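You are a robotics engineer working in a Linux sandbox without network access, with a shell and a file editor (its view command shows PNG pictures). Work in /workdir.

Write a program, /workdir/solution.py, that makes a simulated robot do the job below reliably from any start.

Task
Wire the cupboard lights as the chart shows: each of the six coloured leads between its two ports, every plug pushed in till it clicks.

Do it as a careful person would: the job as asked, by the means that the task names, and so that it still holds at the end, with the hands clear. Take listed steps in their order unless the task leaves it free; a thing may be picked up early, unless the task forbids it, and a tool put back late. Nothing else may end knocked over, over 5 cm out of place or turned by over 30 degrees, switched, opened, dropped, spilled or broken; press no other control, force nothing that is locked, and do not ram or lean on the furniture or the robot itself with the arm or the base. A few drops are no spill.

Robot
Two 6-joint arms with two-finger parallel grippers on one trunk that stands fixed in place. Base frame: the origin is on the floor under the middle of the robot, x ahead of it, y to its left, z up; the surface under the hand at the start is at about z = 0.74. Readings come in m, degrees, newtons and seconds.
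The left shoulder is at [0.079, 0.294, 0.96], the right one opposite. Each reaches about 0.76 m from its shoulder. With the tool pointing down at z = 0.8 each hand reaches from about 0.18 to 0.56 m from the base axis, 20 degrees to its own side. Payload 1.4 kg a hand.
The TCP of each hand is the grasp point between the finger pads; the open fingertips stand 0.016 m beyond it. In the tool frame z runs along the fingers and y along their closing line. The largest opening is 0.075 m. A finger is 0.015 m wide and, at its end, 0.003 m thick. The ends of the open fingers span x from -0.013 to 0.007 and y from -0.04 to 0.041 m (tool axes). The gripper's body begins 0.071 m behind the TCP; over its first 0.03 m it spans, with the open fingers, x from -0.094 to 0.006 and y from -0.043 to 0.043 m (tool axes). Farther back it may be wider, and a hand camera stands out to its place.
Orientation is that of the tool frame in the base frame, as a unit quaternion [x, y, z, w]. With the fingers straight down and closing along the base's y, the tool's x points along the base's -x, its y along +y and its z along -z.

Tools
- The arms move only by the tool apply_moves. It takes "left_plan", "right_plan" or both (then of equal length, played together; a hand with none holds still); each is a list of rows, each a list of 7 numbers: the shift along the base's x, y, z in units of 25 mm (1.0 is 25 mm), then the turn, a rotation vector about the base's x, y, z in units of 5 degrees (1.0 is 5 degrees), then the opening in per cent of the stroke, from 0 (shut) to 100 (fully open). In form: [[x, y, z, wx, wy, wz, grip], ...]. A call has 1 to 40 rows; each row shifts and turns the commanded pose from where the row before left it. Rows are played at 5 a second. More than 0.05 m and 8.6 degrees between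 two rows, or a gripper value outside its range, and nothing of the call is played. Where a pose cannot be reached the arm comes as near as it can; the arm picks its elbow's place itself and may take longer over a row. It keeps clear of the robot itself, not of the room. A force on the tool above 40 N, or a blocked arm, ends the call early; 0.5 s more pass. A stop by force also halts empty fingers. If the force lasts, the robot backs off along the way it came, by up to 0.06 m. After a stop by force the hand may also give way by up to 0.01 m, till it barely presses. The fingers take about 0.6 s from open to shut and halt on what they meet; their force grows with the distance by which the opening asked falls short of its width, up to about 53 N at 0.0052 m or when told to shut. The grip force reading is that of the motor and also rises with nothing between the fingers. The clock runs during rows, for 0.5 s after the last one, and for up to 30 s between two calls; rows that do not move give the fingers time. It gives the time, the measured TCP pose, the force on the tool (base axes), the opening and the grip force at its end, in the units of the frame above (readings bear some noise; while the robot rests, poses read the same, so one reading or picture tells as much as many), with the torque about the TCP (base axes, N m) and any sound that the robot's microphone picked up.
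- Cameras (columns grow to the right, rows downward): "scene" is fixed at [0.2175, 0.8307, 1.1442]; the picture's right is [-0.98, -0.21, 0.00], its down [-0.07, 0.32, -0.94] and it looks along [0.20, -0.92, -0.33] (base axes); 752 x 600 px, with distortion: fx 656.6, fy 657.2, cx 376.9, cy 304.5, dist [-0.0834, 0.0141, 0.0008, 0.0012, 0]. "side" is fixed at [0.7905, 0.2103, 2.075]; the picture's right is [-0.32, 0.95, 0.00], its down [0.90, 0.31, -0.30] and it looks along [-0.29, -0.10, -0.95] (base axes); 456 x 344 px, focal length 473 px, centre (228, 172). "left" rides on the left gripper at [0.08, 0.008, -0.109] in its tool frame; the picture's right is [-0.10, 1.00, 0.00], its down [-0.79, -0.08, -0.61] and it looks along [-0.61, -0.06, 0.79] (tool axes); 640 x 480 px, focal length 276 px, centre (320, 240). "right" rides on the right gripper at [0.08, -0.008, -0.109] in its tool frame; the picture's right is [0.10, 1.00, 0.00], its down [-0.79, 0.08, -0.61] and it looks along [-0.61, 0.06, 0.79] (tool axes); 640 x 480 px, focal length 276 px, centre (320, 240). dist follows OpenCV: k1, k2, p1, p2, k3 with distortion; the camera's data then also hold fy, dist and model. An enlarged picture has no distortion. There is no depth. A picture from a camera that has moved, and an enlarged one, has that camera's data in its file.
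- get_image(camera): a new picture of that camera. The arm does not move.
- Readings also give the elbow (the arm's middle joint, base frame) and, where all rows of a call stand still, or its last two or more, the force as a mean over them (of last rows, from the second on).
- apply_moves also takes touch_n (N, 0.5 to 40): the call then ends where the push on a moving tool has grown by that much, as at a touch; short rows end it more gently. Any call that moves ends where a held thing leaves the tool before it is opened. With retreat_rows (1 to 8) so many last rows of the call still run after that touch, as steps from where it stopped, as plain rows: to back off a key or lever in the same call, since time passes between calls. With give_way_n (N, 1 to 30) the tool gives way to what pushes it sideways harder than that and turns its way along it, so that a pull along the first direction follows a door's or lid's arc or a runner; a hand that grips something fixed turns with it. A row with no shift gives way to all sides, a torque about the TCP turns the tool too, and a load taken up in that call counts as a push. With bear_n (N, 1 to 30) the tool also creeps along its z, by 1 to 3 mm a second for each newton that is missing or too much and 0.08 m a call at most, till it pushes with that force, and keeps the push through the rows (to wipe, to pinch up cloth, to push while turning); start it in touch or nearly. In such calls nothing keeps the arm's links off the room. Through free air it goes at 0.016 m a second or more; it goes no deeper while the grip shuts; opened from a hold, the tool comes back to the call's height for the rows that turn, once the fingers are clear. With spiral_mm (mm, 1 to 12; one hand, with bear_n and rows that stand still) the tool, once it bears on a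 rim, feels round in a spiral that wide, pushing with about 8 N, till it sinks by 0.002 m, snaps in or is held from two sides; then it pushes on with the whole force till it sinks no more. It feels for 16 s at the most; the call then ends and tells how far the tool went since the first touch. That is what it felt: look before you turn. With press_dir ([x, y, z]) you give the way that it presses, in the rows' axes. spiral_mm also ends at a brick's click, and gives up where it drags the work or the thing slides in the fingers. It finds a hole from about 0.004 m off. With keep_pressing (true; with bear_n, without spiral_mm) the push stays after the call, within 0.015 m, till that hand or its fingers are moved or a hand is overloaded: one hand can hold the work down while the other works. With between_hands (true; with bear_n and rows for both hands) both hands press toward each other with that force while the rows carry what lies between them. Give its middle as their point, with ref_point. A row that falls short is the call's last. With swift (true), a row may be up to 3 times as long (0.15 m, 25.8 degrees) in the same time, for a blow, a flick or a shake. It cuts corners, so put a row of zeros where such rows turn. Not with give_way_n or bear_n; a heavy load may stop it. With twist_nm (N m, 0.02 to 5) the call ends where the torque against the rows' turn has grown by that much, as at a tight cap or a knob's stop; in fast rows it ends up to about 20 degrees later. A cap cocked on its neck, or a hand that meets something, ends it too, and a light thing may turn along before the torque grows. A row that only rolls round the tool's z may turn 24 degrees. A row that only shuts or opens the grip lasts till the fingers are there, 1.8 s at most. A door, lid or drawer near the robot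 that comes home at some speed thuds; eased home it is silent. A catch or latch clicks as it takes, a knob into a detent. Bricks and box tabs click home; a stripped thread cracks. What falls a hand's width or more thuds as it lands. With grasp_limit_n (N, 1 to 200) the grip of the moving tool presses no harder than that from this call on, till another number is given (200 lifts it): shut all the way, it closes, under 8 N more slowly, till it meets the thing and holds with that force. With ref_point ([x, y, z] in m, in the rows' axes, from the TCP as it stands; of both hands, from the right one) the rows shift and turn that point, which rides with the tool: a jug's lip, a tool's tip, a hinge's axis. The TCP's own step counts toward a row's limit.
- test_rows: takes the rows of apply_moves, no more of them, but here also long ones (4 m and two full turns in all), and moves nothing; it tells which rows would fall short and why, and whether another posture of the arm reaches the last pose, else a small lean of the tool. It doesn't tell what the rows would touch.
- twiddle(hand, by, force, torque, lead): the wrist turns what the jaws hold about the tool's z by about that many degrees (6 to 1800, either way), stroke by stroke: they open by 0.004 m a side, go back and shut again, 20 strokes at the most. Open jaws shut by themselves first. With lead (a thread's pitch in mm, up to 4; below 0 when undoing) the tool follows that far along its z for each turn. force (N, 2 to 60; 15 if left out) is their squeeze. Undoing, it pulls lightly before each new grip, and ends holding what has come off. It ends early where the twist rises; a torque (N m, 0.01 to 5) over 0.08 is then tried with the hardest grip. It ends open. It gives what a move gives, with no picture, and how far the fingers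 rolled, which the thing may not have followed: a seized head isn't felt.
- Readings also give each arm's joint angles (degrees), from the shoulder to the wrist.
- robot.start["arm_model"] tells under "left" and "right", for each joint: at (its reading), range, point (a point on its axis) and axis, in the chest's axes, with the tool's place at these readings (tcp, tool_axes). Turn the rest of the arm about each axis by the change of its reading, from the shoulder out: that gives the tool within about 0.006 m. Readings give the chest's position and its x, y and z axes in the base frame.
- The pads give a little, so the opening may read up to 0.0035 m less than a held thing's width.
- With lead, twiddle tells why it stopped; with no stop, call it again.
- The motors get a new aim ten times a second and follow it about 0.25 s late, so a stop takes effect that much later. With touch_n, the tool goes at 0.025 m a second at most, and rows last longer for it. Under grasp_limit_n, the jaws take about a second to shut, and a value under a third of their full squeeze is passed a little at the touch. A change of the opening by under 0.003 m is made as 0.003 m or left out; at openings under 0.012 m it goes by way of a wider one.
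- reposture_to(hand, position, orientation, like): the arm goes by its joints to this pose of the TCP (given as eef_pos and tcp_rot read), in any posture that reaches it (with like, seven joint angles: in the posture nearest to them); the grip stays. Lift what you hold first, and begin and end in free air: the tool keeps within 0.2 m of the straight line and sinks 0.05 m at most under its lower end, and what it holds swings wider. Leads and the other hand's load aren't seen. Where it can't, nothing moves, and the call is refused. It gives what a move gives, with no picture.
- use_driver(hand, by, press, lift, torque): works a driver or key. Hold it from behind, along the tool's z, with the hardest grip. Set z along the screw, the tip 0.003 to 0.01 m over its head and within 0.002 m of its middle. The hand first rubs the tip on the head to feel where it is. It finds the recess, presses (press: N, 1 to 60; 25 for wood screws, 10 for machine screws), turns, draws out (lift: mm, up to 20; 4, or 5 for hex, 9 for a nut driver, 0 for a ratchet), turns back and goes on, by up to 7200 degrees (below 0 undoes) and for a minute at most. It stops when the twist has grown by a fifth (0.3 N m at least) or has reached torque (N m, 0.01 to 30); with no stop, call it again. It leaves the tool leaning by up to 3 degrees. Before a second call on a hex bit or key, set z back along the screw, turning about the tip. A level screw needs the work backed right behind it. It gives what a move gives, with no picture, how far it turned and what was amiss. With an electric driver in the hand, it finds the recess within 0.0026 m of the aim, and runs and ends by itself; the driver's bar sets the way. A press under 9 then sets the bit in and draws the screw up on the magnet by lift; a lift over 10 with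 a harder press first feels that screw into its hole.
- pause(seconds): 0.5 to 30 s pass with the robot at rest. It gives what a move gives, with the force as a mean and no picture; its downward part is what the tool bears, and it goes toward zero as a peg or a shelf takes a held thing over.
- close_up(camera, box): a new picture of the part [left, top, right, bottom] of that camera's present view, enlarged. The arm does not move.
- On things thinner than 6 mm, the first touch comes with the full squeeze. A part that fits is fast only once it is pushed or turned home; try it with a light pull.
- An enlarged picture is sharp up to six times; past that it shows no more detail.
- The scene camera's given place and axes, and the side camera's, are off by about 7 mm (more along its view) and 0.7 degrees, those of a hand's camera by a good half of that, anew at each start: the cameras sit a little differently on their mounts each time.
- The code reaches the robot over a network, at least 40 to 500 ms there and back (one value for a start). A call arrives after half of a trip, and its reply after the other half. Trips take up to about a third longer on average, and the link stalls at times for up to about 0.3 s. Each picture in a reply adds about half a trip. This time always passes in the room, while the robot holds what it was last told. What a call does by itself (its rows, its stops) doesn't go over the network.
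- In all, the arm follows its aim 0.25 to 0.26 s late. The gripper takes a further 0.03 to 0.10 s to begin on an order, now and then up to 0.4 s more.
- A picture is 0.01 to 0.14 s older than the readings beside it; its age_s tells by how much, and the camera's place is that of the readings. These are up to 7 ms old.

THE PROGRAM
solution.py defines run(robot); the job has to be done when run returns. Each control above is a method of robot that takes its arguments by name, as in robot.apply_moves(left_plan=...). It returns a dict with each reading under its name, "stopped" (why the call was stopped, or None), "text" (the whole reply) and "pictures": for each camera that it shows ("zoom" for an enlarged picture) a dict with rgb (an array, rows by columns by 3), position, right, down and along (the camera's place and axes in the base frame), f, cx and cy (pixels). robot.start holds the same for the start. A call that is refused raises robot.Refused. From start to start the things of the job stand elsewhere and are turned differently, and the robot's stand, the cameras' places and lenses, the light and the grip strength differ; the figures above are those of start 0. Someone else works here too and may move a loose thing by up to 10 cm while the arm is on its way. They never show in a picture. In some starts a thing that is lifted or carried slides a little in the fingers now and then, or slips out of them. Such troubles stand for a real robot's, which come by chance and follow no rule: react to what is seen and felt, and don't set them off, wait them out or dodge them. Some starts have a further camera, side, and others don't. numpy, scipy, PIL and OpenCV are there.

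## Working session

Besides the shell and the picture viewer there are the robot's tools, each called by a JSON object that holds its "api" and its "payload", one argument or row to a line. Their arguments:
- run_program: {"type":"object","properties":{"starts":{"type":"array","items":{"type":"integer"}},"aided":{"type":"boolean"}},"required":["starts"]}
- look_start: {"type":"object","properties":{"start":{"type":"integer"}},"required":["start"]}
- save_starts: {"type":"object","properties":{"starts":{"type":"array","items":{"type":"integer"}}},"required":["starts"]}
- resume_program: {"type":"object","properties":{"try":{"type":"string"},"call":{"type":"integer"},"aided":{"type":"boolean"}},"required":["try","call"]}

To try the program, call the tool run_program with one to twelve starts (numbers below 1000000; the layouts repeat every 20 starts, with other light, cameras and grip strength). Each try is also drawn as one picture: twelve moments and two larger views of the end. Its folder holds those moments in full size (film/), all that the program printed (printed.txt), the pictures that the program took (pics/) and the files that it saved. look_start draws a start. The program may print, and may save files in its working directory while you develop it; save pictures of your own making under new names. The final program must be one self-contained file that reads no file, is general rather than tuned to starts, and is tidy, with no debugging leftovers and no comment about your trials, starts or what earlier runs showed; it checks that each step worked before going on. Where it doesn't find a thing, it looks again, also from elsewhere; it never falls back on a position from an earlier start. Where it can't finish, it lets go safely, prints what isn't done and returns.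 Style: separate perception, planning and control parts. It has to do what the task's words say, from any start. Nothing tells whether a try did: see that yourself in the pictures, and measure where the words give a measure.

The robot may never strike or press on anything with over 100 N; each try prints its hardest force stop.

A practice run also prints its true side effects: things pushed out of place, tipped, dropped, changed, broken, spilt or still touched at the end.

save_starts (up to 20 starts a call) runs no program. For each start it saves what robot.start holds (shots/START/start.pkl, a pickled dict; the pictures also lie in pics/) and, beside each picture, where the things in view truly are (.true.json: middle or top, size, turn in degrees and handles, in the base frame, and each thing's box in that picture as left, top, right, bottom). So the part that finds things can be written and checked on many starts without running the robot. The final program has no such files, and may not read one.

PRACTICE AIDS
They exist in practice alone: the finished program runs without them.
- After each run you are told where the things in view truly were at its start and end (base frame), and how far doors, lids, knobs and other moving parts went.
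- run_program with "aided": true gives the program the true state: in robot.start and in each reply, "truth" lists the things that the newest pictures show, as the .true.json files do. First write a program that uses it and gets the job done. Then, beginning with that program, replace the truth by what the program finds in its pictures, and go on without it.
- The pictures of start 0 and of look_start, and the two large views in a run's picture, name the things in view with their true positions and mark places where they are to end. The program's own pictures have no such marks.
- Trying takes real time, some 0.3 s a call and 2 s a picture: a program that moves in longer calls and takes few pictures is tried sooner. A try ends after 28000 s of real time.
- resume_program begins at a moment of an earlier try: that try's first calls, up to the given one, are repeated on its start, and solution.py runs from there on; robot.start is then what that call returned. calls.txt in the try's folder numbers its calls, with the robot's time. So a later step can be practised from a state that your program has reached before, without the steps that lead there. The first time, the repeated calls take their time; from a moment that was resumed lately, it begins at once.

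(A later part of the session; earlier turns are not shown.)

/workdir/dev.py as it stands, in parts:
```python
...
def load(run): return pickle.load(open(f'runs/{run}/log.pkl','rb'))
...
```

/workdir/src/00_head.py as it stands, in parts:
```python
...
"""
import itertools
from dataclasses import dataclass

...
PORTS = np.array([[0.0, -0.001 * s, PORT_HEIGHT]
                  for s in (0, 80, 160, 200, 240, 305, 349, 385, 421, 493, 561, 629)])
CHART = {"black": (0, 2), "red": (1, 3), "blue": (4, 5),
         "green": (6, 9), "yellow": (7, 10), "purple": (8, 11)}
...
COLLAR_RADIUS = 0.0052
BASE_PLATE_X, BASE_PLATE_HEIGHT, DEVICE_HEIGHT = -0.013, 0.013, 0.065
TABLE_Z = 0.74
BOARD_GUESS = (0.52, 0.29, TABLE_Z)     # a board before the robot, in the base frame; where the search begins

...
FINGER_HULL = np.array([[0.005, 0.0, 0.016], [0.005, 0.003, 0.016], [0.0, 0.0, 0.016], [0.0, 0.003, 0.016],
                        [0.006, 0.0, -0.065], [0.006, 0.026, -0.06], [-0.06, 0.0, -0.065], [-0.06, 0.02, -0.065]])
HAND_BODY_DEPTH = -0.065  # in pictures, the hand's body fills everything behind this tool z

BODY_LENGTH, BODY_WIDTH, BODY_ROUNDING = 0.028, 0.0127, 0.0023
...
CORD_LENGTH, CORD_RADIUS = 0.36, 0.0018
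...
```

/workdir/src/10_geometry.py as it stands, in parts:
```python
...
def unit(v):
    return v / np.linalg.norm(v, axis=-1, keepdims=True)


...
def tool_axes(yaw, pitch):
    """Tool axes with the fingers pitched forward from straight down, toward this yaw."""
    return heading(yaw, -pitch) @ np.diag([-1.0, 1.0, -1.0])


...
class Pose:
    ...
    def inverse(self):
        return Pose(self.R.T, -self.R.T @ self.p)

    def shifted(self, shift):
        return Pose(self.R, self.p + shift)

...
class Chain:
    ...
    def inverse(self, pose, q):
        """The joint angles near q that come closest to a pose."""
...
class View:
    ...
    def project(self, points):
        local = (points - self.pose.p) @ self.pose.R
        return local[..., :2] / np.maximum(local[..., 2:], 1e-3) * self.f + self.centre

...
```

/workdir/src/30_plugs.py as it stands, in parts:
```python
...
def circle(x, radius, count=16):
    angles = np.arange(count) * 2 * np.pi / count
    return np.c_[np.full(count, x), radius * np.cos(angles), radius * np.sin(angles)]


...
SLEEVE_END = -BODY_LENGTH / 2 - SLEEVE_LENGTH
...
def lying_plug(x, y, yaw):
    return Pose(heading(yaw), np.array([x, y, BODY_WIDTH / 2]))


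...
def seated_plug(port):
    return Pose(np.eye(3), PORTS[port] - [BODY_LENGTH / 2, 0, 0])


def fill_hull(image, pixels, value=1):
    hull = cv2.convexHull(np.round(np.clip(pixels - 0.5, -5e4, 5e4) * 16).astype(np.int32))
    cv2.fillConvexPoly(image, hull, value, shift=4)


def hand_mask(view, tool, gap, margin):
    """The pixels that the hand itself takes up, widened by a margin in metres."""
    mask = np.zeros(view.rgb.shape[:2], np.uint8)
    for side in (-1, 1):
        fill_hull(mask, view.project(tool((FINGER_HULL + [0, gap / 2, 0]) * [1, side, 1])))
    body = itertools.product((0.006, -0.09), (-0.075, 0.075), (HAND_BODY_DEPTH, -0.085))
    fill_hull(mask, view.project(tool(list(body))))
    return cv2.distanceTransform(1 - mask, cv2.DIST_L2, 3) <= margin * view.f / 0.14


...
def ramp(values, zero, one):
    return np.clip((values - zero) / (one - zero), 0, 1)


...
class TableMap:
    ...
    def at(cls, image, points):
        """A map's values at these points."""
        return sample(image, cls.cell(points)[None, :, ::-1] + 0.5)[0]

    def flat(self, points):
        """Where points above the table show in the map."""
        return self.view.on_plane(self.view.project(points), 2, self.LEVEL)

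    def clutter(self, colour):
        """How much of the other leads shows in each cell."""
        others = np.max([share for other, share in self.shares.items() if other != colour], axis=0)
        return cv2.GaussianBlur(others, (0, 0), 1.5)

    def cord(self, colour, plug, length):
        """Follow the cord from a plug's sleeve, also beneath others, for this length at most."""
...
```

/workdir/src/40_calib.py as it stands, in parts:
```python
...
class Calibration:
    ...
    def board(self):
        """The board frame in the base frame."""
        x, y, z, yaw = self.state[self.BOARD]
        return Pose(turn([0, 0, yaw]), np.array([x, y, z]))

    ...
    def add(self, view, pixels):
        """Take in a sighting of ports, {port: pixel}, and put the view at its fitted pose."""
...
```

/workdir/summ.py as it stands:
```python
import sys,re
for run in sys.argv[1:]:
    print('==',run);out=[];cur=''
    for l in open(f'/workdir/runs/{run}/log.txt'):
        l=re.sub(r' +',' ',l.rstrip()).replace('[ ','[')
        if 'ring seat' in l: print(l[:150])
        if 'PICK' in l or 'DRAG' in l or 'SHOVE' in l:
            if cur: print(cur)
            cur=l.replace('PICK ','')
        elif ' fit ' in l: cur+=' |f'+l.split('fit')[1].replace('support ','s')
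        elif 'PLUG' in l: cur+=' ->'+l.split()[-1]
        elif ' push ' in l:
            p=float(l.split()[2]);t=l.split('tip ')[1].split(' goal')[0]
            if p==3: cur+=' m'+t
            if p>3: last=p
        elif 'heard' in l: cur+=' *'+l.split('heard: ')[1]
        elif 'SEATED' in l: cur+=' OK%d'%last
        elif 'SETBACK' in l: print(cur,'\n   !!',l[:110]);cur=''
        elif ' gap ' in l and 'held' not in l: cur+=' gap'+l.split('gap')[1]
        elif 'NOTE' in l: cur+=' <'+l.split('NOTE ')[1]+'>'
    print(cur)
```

View /workdir/start0/pics/000_scene.png

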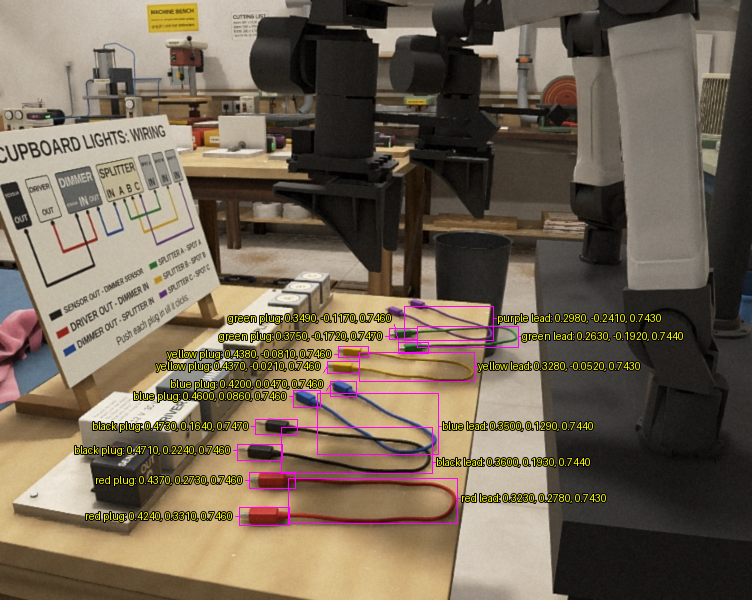

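View /workdir/start0/pics/000_side.png

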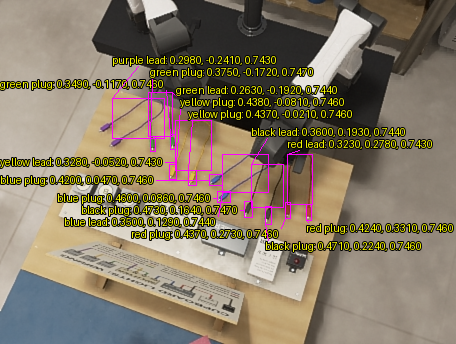

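```bash
cd /workdir && python - <<'E'
import json,glob,numpy as np
for s in range(20):
    P=[];other=set()
    for f in glob.glob(f'shots/{s}/**/*.true.json',recursive=True):
        d=json.load(open(f))
        for t in (d if isinstance(d,list) else d.get('things',d)):
            if 'plug' in t['name']: P.append(t['centre'][:2]+[t['yaw']+90])
            elif 'lead' not in t['name']: other.add(t['name'])
    P=np.array(P);i=P[:,0].argmin();print(s,'min x',P[i],'y range',P[:,1].min(),P[:,1].max(),other)
E
python summ.py 011_start0 011_start3 | cut -c1-260; python - <<'E'
import pickle,numpy as np
s=pickle.load(open('/workdir/shots/0/start.pkl','rb'));print(np.array(s['arm_model']['left']['range']))
E
```

```text
0 min x [ 0.349 -0.117 26.   ] y range -0.172 0.331 set()
1 min x [ 0.411 -0.049  1.   ] y range -0.173 0.384 set()
2 min x [ 0.334 -0.168 20.   ] y range -0.224 0.319 set()
3 min x [ 0.383 -0.223  2.   ] y range -0.283 0.25 set()
4 min x [ 0.365 -0.183 -3.   ] y range -0.299 0.28 set()
5 min x [ 0.365 -0.296  2.   ] y range -0.356 0.182 set()
6 min x [ 0.366  0.258 24.   ] y range -0.26 0.258 set()
7 min x [  0.333  -0.228 -23.   ] y range -0.228 0.294 set()
8 min x [ 0.345 -0.116 18.   ] y range -0.215 0.269 set()
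9 min x [0.387 0.22  8.   ] y range -0.31 0.22 set()
10 min x [3.19e-01 4.00e-03 3.20e+01] y range -0.179 0.351 set()
11 min x [ 0.38  -0.158 23.   ] y range -0.212 0.37 set()
12 min x [  0.345  -0.216 -28.   ] y range -0.216 0.299 set()
13 min x [ 0.395  0.296 12.   ] y range -0.222 0.296 set()
14 min x [  0.358  -0.152 -28.   ] y range -0.152 0.428 set()
15 min x [ 0.357 -0.098  0.   ] y range -0.24 0.327 set()
16 min x [ 0.408 -0.123 25.   ] y range -0.313 0.241 set()
17 min x [0.417 0.226 4.   ] y range -0.3 0.226 set()
18 min x [ 0.365  0.166 18.   ] y range -0.306 0.166 set()
19 min x [ 0.353 -0.167 20.   ] y range -0.224 0.327 set()
== 011_start0
[13] ring seat [4.2 -2.8 -11.8] finger seat [1.3 -1. -7.1] board [0.5437 0.3384 0.7357 0.0087] offs [-0. 0.6 -0.2 -2.4 -0.9 2. ]
[28] ring seat [3.1 0.9 -9. ] finger seat [-1. 0.6 -5.2] board [0.5477 0.3317 0.7364 -0.0093] offs [0. 0. 0.4 -2.9 -1.3 -1.1]
[33] right green [-194. -450. 6.5] 30 |f [-0.1 -0.6 -0. ] [0.2 0.2 -2.4] s0.83 ->6 |f [1. 0.2 0.4] [-0.1 1.7 0. ] s0.86 m[6.2 -1.3 2.3] |f [0.5 0. -0.1] [-0.1 0. -0. ] s0.86 m[6.9 1.4 -1.2] *snap OK28
[72] right green [-144. -508. 6.5] -60 |f [0.7 0.5 -0. ] [0. 0.1 2.3] s0.85 ->9 |f [1. -0.5 -0.2] [0.1 3.5 -0. ] s0.64 m[2.5 1.7 0.9] *snap OK25
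[98] right yellow [-107. -413. 6.5] 0 |f [0.6 0.4 0. ] [0. -0.3 0.7] s0.88 ->10 |f [1.7 -0. 0.3] [0.7 2.7 0.2] s0.72 m[3.8 1.8 0.6] *snap OK21
[123] right yellow [-37. -325. 6.5] 50 |f [0.8 -0.4 0. ] [-0.3 -0.1 -3.2] s0.70 gap 0.0 
   !! [132] SETBACK yellow the fingers did not shut on the yellow plug
[136] right yellow [-34. -329. 6.5] 50 |f [0.3 -0.2 -0. ] [-0.1 0. 0.4] s0.70 gap 0.0 
   !! [145] SETBACK yellow the fingers did not shut on the yellow plug
[149] right yellow [-33. -330. 6.5] 50 |f [0.6 0.5 0. ] [-0.1 0. 0.7] s0.65 gap 0.0 
   !! [158] SETBACK yellow the fingers did not shut on the yellow plug
[160] right purple [-135. -610. 6.5] -30 |f [-0. 0.2 -0. ] [0.3 0.1 -2.9] s0.86 ->8 |f [1.1 0.1 0.1] [0.3 2.3 0.7] s0.86 m[2.3 -1. 3.9] |f [0.5 0.1 -0.1] [0. -0. 0.1] s0.77 m[3.1 0.6 2. ] *snap OK21
[197] right purple [-163. -656. 6.5] -80 |f [0.4 -0.5 -0. ] [0.1 -0.4 0.2] s0.86 ->11 |f [1.2 0.2 0.4] [0.3 1.9 1.5] s0.88 m[1.2 -0.1 1.6] |f [0.7 0. -0.3] [-0.1 0.2 -0.2] s0.82 m[3.6 2.7 0.3] 
   !! [229] SETBACK purple stopped in row 4 (right hand): the arm was blocked; the commanded pose is now the measure
[232] right purple [1. -623. 6.5] 0 |f [-0.6 0.1 -0. ] [0. -0. 1.1] s0.20 gap 0.0149 
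   !! [241] SETBACK purple stopped in row 1 (right hand): the force on the tool passed its limit at 46 N (the readin
[244] right purple [2. -624. 6.5] 0 |f [-0.4 -0.3 -0. ] [0. -0. 0.7] s0.24 gap 0.0026 
   !! [253] SETBACK purple stopped in row 1 (right hand): the force on the tool passed its limit at 43 N (the readin
[256] left red [-107. -64. 6.5] 10 |f [0.6 0.2 -0. ] [-0.4 0. 0.8] s0.79 ->3 |f [1.4 -0.1 -0.4] [-0. 2.3 -0.2] s1.00 m[5. 1.5 -0.6] *snap OK21
[281] left red [-114. -9. 6.5] 50 |f [0.2 0.2 -0. ] [-0.3 -0.2 3. ] s0.56 ->1 |f [1.2 0.3 -0.9] [-0.1 3.8 0.2] s0.71 m[2.2 2. 0.2] *snap OK25
[306] left black [-76. -113. 6.5] 0 |f [0.2 0.3 -0. ] [0.1 0. 1.1] s0.61 ->0 |f [0.5 0.3 0.5] [-0.2 -0. -0.1] s0.34 m[0.4 2.5 -1.3] |f [0.4 0.4 0.8] [-0.2 -0.8 -0. ] s0.36 m[3.7 1.8 1.2] *snap OK25 
   !! [348] SETBACK black no black plug can be taken
[352] left black [-34. -182. 6.5] 0 gap 0.0343 
   !! [356] SETBACK black the black plug is not where it was
 
   !! [362] SETBACK black no black plug can be taken
[364] left blue [-123. -286. 6.5] -50 |f [-0.2 -0.6 -0. ] [0.2 0.3 -3.1] s0.90 ->5 |f [0.4 -0.3 1.1] [-0.3 0.5 -0. ] s0.95 m[9. 1.3 1. ] *snap OK21
[389] left blue [-38. -239. 6.5] -50 |f [0.7 -0.2 -0. ] [-0. 0.2 2.2] s0.70 ->4 |f [-0.6 -0.3 -0.4] [-0.1 1.9 -0.2] s0.98 m[8.9 1.3 0.8] |f [-1.3 0. 0.7] [-0.2 1.4 -0.7] s0.85 m[11.7 1.2 1.2] |f [-1.1 0.1 0.4] [-0.3 1. 0.4] s0.88 m[10.3 1.6 1.1] 
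   !! [439] SETBACK blue the blue plug does not go into DIMMER OUT
[441] left blue [2. -242. 6.5] 0 |f [-0.5 -0.5 -0. ] [0. -0. 2.9] s0.24 gap 0.0 
   !! [450] SETBACK blue the fingers did not shut on the blue plug
[452] left blue [2. -242. 6.5] 0 gap 0.0336 
   !! [456] SETBACK blue stopped in row 4 (left hand): the held thing left the tool; the commanded pose is now the m

== 011_start3
[13] ring seat [4.9 -0.6 -5.3] finger seat [2.8 1.9 -0.9] board [0.5425 0.2347 0.738 0.0054] offs [-0. -0.3 0.6 -2.2 -1.1 -2.6]
[28] ring seat [3.7 3.4 -2.7] finger seat [1.8 0.1 2.7] board [0.5289 0.2499 0.7366 0.0165] offs [-0. 0.7 0.2 2. 3.1 -0.4]
[33] right green [-159. -458. 6.5] 0 |f [0.7 1.3 -0. ] [0. 0. 2.5] s0.83 ->6 |f [1.6 -0.2 0.2] [-0. 2.8 0.1] s0.84 m[1.9 0.6 0.5] *snap OK21
[58] right green [-144. -516. 6.5] -60 |f [-0.3 0.6 -0. ] [0.1 0.1 -0.7] s0.69 ->9 |f [1.2 -0.5 -0.1] [-0.2 1.9 0.3] s0.76 m[0.6 3.1 0.5] |f [0.7 0.1 -0.2] [-0.2 0.4 0.4] s0.76 m[3.9 1.4 1. ] *snap OK17
[94] right yellow [-81. -387. 6.5] 10 |f [-0.3 -0.6 -0. ] [-0.1 -0. -3.2] s0.87 ->10 |f [1.3 -0.4 0.3] [0.2 0.3 -0.2] s0.75 m[2.1 0.7 0.6] *snap OK28
[121] right yellow [-44. -325. 6.5] 50 |f [2.2 2.1 0. ] [0.1 0. -0. ] s0.68 ->7 |f [0.6 -0.3 -0.8] [0.1 2.6 0.5] s0.93 m[3.8 2.3 2.8] |f [0.5 0.1 -0.2] [0.2 0.1 -0.3] s0.92 m[4.8 1. 0.9] |f [0.4 0.1 0.1] [-0. 3.5 -0.2] s0.89 m[5.7 0.7 1.3] *snap OK31
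[179] left black [-158. -134. 6.5] 0 gap 0.0337 
   !! [183] SETBACK black the black plug is not where it was
[186] right blue [-86. -291. 6.5] 0 |f [-4.9 -0.1 -0. ] [0. -0.2 -1. ] s0.88 ->5 |f [1.4 -0.2 0.4] [-0.2 2.6 0.1] s0.95 m[1.4 -0.5 0.8] *snap OK21
[213] right blue [-81. -230. 6.5] 10 |f [-0.2 0.3 -0. ] [0. -0.1 1.7] s0.90 ->4 |f [1.4 -0.1 1.2] [-0.3 2. 0.3] s0.95 m[3.4 0.3 1.7] *snap OK17
[240] left black [-97. -84. 6.5] -10 |f [0.4 0.1 -0. ] [0. -0. -0.7] s0.57 ->0 |f [1. 0.7 1.5] [0. 0.7 -0.2] s0.21 m[3. 0.4 1.4] *snap OK17
[266] left black [-101. -142. 6.5] -40 |f [0.4 -0.6 -0. ] [-0.2 0.1 -0.8] s0.58 ->2 |f [0.4 -0.1 1.8] [-0.1 -2.1 -0.2] s0.20 m[2.1 1.1 0.5] *snap OK17
[290] left red [-93. -44. 6.5] 0 |f [0.6 0.4 -0. ] [-0.2 0. -0.8] s0.82 ->3 |f [2.1 0.2 1.1] [-0.5 2.9 -1. ] s0.93 m[2.1 0.8 1.4] *snap OK25
[316] left red [-50. 26. 6.5] 40 |f [-0.3 -0.2 -0. ] [0. 0.1 1. ] s0.70 gap 0.0 
   !! [325] SETBACK red the fingers did not shut on the red plug
[327] left red [-61. 39. 6.5] 50 |f [0.4 -1. -0. ] [-0.1 0.1 -4.3] s0.78 ->1 |f [1.8 0.3 0.4] [-0.1 1.9 0.1] s0.89 m[2.3 0.9 1.1] *snap OK28
[355] right purple [-131. -622. 6.5] 20 |f [0.3 -0.2 -0. ] [0.3 0.2 -1.2] s0.88 ->8 |f [1.2 -0. -0.3] [-0.2 1.9 0. ] s0.80 m[1.2 1.1 1.3] *snap OK21
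[380] right purple [-104. -647. 6.5] -60 |f [-0.6 -0.3 -0. ] [-0. 0.1 -1.4] s0.87 ->11 |f [1.3 -0.1 -0.7] [-0.2 1.9 0.2] s0.82 m[2.6 0.7 1.9] |f [1. 0. -0.7] [-0.1 2.1 -0.1] s0.93 m[4.8 2.1 1.1] |f [0.7 0. -0.4] [-0.2 1.3 -0.1] s0.96 m[5.5 1.8 0.9] 
   !! [427] SETBACK purple the purple plug does not go into SPOT C
[429] right purple [2. -628. 6.5] 0 |f [1.2 -1.1 0. ] [-0. 0. 16.6] s0.31 gap 0.0 
   !! [438] SETBACK purple the fingers did not shut on the purple plug
[440] right purple [-6. -617. 6.5] 0 gap 0.0347 
   !! [444] SETBACK purple the purple plug is not where it was

[[-148.  173.]
 [ -88.  118.]
 [   0.    0.]
 [   2.  175.]
 [ -88.   88.]
 [   2.  178.]
 [-118.  118.]]
```

```bash
cd /workdir && cp -r src src_old_$(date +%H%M) && cat > src/50_plan.py <<'E'


# --------------------------------------------------------------------------------------
# Planning: poses and the order of work
# --------------------------------------------------------------------------------------
GRASP_PITCH = 35.0      # the fingers' front edges then stand upright, clear of the devices
PAD_TIP = np.array([0.002, 0.0, 0.016])


def at_height(pose, height):
    return pose.shifted([0, 0, height - pose.p[2]])


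def wrapped(angle):
    return (angle + 180) % 360 - 180


def pinch_pose(point, yaw=0.0, pitch=GRASP_PITCH):
    """The tool's pose with the fingertips on either side of a point."""
    axes = tool_axes(yaw, pitch)
    return Pose(axes, point - axes @ PAD_TIP)


def plug_grasp(along=-0.004):
    """The tool's pose in the frame of a plug that it holds for pushing in."""
    return pinch_pose(np.array([along, 0, 0.001 - BODY_WIDTH / 2]))


def held_in(tool, plug):
    """How a plug sits in the tool's frame once the fingers have shut on it: centred and square."""
    held, across = tool.inverse() @ plug, np.array([0.0, 1.0, 0.0])
    ahead = unit(held.R[:, 0] * [1, 0, 1])
    return Pose(np.c_[ahead, across, np.cross(ahead, across)], held.p * [1, 0, 1])


def overview_pose(x, y):
    """The tool's pose from which its camera sees the table from this point onward."""
    return Pose(tool_axes(0, 0), np.array([x + 0.095, y, 0.16]))


def spiral(radius, pitch=0.0015):
    """Offsets in the plane of the devices' fronts, winding out from the middle and back in."""
    turns = np.arange(1, 8 * (round(radius / pitch) + 1) + 1) / 8
    radii = np.minimum(pitch * turns, radius * (turns[-1] - turns))
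    return radii[:, None] * np.c_[0 * turns, np.cos(2 * np.pi * turns), np.sin(2 * np.pi * turns)]


def loop_of(colour):
    """Points of the loop in which a lead will lie once both its plugs are in."""
    left, right = (PORTS[port, 1] for port in CHART[colour])
    depth = 0.215 - 0.28 * (left - right)
    angles = np.linspace(0, np.pi, 120)
    across, along = np.sign(np.cos(angles)) * np.abs(np.cos(angles)) ** 0.7, np.sin(angles) ** 0.7
    return np.c_[-depth * along, (left + right) / 2 + (left - right) / 2 * across]


def next_lead(lying, seated, setbacks):
    """The lead to go on with: one that is half done, else the first of the order in which
    the finished loops cover the fewest plugs that still lie about. A lead that gives much
    trouble waits for the others."""
    todo = [colour for colour, ports in CHART.items() if not seated.issuperset(ports)]
    if not todo:
        return None
    fewest = min(setbacks[colour] // 6 for colour in todo)
    fresh = [colour for colour in todo if setbacks[colour] // 6 == fewest]
    for colour in fresh:
        if seated.intersection(CHART[colour]):
            return colour
    covering = {(a, b): sum(np.exp(-(np.linalg.norm(loop_of(a) - plug.p[:2], axis=1).min() / 0.022) ** 2)
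                            for plug in lying[b])
                for a, b in itertools.permutations(todo, 2)}
    orders = [order for order in itertools.permutations(todo) if order[0] in fresh]
    return min(orders, key=lambda order: sum(covering[pair] for pair in itertools.combinations(order, 2)))[0]


def plug_choices(colour, plugs, seated):
    """A (plug, port) for each loose plug. It is best to begin with the plug whose way leads
    off from the other one, which else is dragged along."""
    ports = [port for port in CHART[colour] if port not in seated]
    if len(plugs) < 2:
        return [(plug, min(ports, key=lambda port: abs(PORTS[port, 1] - plug.p[1]))) for plug in plugs]
    left, right = sorted(plugs, key=lambda plug: -plug.p[1])
    choices = [(left, ports[0]), (right, ports[1])]
    return choices if right.p[1] - PORTS[ports[0], 1] < PORTS[ports[1], 1] - left.p[1] else choices[::-1]


# --------------------------------------------------------------------------------------
# Planning: where to take hold
# --------------------------------------------------------------------------------------
def grid(xs, ys, zs):
    return np.stack(np.meshgrid(xs, ys, zs), -1).reshape(-1, 3)


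ROW_SPAN = np.arange(-0.70, 0.07, 0.004)
BOARD_POINTS = np.vstack([grid(BASE_PLATE_X, ROW_SPAN, np.linspace(0.002, BASE_PLATE_HEIGHT, 3)),
                          grid(0.0, ROW_SPAN, np.linspace(BASE_PLATE_HEIGHT, DEVICE_HEIGHT, 5)),
                          grid(CHART_X, ROW_SPAN[::5], np.arange(0.08, 0.2, 0.02))])
STAND_POINTS = grid(STAND_X, np.arange(-0.5, 0.5, 0.02), np.arange(TABLE_Z, STAND_Z + 0.01, 0.015))     # base frame
PLUG_SURFACE = np.vstack([circle(x, 0.008 if abs(x) < BODY_LENGTH / 2 + 0.001 else 0.0035, 12)
                          for x in np.linspace(-0.024, 0.024, 25)])
PLUG_SURFACE[:, 1:] = np.clip(PLUG_SURFACE[:, 1:], -BODY_WIDTH / 2, BODY_WIDTH / 2)
SEATED_SURFACE = np.vstack([PLUG_SURFACE, grid(np.arange(-0.044, -0.024, 0.002), [-0.002, 0.002], 0.0)])
ABOVE_PLUG = ConvexHull(grid([-0.03, 0.026], [-0.006, 0.006], [0.012, 0.08])).equations
AROUND_PLUG = ConvexHull(PLUG_SURFACE).equations


@functools.lru_cache
def hand_planes(opening):
    """The bounding planes of each part of the hand, in the tool frame."""
    fingers = [(FINGER_HULL + [0, opening / 2, 0]) * [1, side, 1] for side in (-1, 1)]
    return [ConvexHull(part).equations for part in (*fingers, HAND_BODY_HULL, CAMERA_HULL)]


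def clearance(points, pose, *hulls):
    """How far these points keep from convex hulls at a pose, at the least."""
    local = pose.inverse()(points)
    local = local[np.linalg.norm(local, axis=1) < 0.19]
    return min((local @ planes[:, :3].T + planes[:, 3]).max(1).min(initial=1.0) for planes in hulls)


@dataclass
class Pinch:
    """A way to take hold of a lead: the tool's pose in the frame of its plug, and the opening."""
    pose: Pose
    opening: float
    cost: float
    most_turn: float = 180.0    # by how much the plug can be turned with this hold


class Surroundings:
    """What is near a loose plug: solid things as points, and the other cords as a map."""

    def __init__(self, table, colour, others, seated, board):
        self.table, self.clutter = table, table.clutter(colour)
        self.fixed = np.vstack([BOARD_POINTS, board.inverse()(STAND_POINTS)]
                               + [seated_plug(port)(SEATED_SURFACE) for port in seated])
        self.solids = np.vstack([self.fixed] + [plug(PLUG_SURFACE) for plug in others])
        self.anchors = [seated_plug(port)([SLEEVE_END, 0, 0]) for port in CHART[colour] if port in seated]

    def cords_at(self, points):
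        return self.table.at(self.clutter, self.table.flat(points))

    def hindrance(self, tool, opening, width):
        """How much is in the way of fingers that come down and shut on something this wide;
        from 1 on, it is too much."""
        room = min(clearance(self.solids, tool.shifted([0, 0, height]), *hand_planes(opening))
                   for height in np.arange(0, 0.045, 0.011))
        across = np.arange(width / 2 + 0.002, opening / 2 + 0.0035, 0.001)
        swept = tool(grid(np.linspace(-0.003, 0.006, 5), np.r_[-across, across], PAD_TIP[2]))
        cords = self.cords_at(np.c_[swept[:, :2], np.full(len(swept), CORD_RADIUS)]).max()
        over_cords = tool(PAD_TIP)[2] > 2 * CORD_RADIUS
        return max(ramp(room, 0.005, 0.001), (0.9 if over_cords else 2.0) * cords)

    def grasps(self, plug):
        """The ways to lift a plug so that it can be pushed in, the best first."""
        if clearance(self.fixed, plug, ABOVE_PLUG) < 0.001:
            return []
        found = []
        for along, opening in itertools.product((-0.008, -0.004, 0.0, 0.004, 0.007), (0.026, 0.021)):
            hindrance = self.hindrance(plug @ plug_grasp(along), opening, BODY_WIDTH)
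            if hindrance < 1:
                found.append(Pinch(plug_grasp(along), opening, hindrance + 30 * abs(along + 0.004) - 30 * opening))
        return sorted(found, key=lambda pinch: pinch.cost)

    def holds(self, plug, cord, plug_seen):
        """The ways to take hold of a plug or its cord so as to drag it, the best first."""
        places = []     # the fingertips' place, yaw, width of what they take, cost, most turn
        if plug_seen:
            for along, tips in itertools.product((-0.008, 0.0, 0.008), (0.001, 0.005)):
                places.append((plug([along, 0, tips - BODY_WIDTH / 2]), plug.yaw, BODY_WIDTH, 20 * tips, 180))
            places.append((plug([SLEEVE_END + 0.005, 0, 0.002 - BODY_WIDTH / 2]), plug.yaw, 0.008, 0.2, 90))
        for index in range(2 if plug_seen else 6, min(len(cord) - 1, 30), 2):
            x, y = cord[index - 1] - cord[index + 1]
            places.append((np.r_[cord[index], -0.001], np.degrees(np.arctan2(y, x)), 2 * CORD_RADIUS,
                           0.4 + 0.03 * index, 30))
        found = []
        for (point, yaw, width, cost, most_turn), pitch, flip in itertools.product(places, (35, 18, 0), (0, 180)):
            tool, opening = pinch_pose(point, yaw + flip, pitch), width + 0.011
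            if abs(wrapped(yaw + flip)) <= 105:
                hindrance = self.hindrance(tool, opening, width)
                if hindrance < 1:
                    found.append(Pinch(plug.inverse() @ tool, opening, cost + hindrance - pitch / 500, most_turn))
        return sorted(found, key=lambda pinch: pinch.cost)

    def free_spots(self, plug, port):
        """Other places for a plug, where it can well be taken, the best first."""
        rated = []
        for x, aside, yaw in itertools.product(np.arange(-0.15, -0.07, 0.015), np.arange(-0.09, 0.091, 0.015),
                                               range(-60, 61, 20)):
            spot = lying_plug(x, plug.p[1] + aside, yaw)
            sleeve, way = spot([SLEEVE_END, 0, 0]), np.linalg.norm(spot.p - plug.p)
            taut = any(np.linalg.norm(sleeve - anchor) > 0.68 * CORD_LENGTH for anchor in self.anchors)
            if way > 0.025 and not taut and PORTS[-1, 1] - 0.02 < spot.p[1] < 0.02:
                cords = self.cords_at(spot(grid(np.arange(-0.02, 0.021, 0.004), np.arange(-0.02, 0.021, 0.004), -0.004)))
                rated.append((5 * cords.mean() + 0.5 * cords.max() + 2 * way + 3 * abs(x + 0.11) + abs(yaw) / 300
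                              + 2 * abs(spot.p[1] - PORTS[port, 1]), spot))
        return [spot for _, spot in sorted(rated, key=lambda item: item[0])]

    def drag_path(self, plug, pinch, spot):
        """The tool's way that slides a plug to a spot and then turns it, or None if it is barred."""
        if abs(wrapped(spot.yaw - plug.yaw)) > pinch.most_turn and abs(plug.yaw) - pinch.most_turn < 50:
            return None
        angle = np.clip(wrapped(spot.yaw - plug.yaw), -pinch.most_turn, pinch.most_turn)
        start = wrapped((plug @ pinch.pose).yaw + 180)
        angle = np.clip(start + angle, -105, 105) - start
        slid = [plug.shifted(share * (spot.p - plug.p)) for share in np.linspace(0.2, 1, 5)]
        turned = [lying_plug(*spot.p[:2], plug.yaw + share * angle) for share in np.linspace(0.25, 1, 4)]
        least = min(0.002, clearance(self.fixed, plug, AROUND_PLUG))
        for pose in slid + turned:
            if (clearance(self.fixed, pose @ pinch.pose, *hand_planes(pinch.opening)) < 0.002
                    or clearance(self.fixed, pose, AROUND_PLUG) < least):
                return None
        return [pose @ pinch.pose for pose in slid[-1:] + turned[1::2]]
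E
python - <<'E'
import re
p='/workdir/src/00_head.py';s=open(p).read()
s=s.replace("import itertools\n","import functools\nimport itertools\n")
s=s.replace("BASE_PLATE_X, BASE_PLATE_HEIGHT, DEVICE_HEIGHT = -0.013, 0.013, 0.065\nTABLE_Z = 0.74\n",
"BASE_PLATE_X, BASE_PLATE_HEIGHT, DEVICE_HEIGHT, CHART_X = -0.013, 0.013, 0.065, 0.06\nTABLE_Z, STAND_X, STAND_Z = 0.74, 0.15, 0.89      # base frame; the robot's own stand ends at this x and z\n")
s=s.replace("HAND_BODY_DEPTH = -0.065  # in pictures, the hand's body fills everything behind this tool z\n",
"""HAND_BODY_HULL = np.array(list(itertools.product((0.006, -0.094), (-0.075, 0.075), (-0.065, -0.1))))
CAMERA_HULL = np.array([[x, y, z] for x, z in ((0.097, -0.096), (0.111, -0.114), (0.063, -0.122), (0.077, -0.14))
                        for y in (-0.032, 0.032)])
""")
open(p,'w').write(s)
p='/workdir/src/30_plugs.py';s=open(p).read()
s=s.replace("""    body = itertools.product((0.006, -0.09), (-0.075, 0.075), (HAND_BODY_DEPTH, -0.085))
    fill_hull(mask, view.project(tool(list(body))))
""","""    fill_hull(mask, view.project(tool(HAND_BODY_HULL)))
""")
open(p,'w').write(s)
E
grep -n "HAND_BODY_DEPTH" src/*.py t_*.py
```

```text
(no output)
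```

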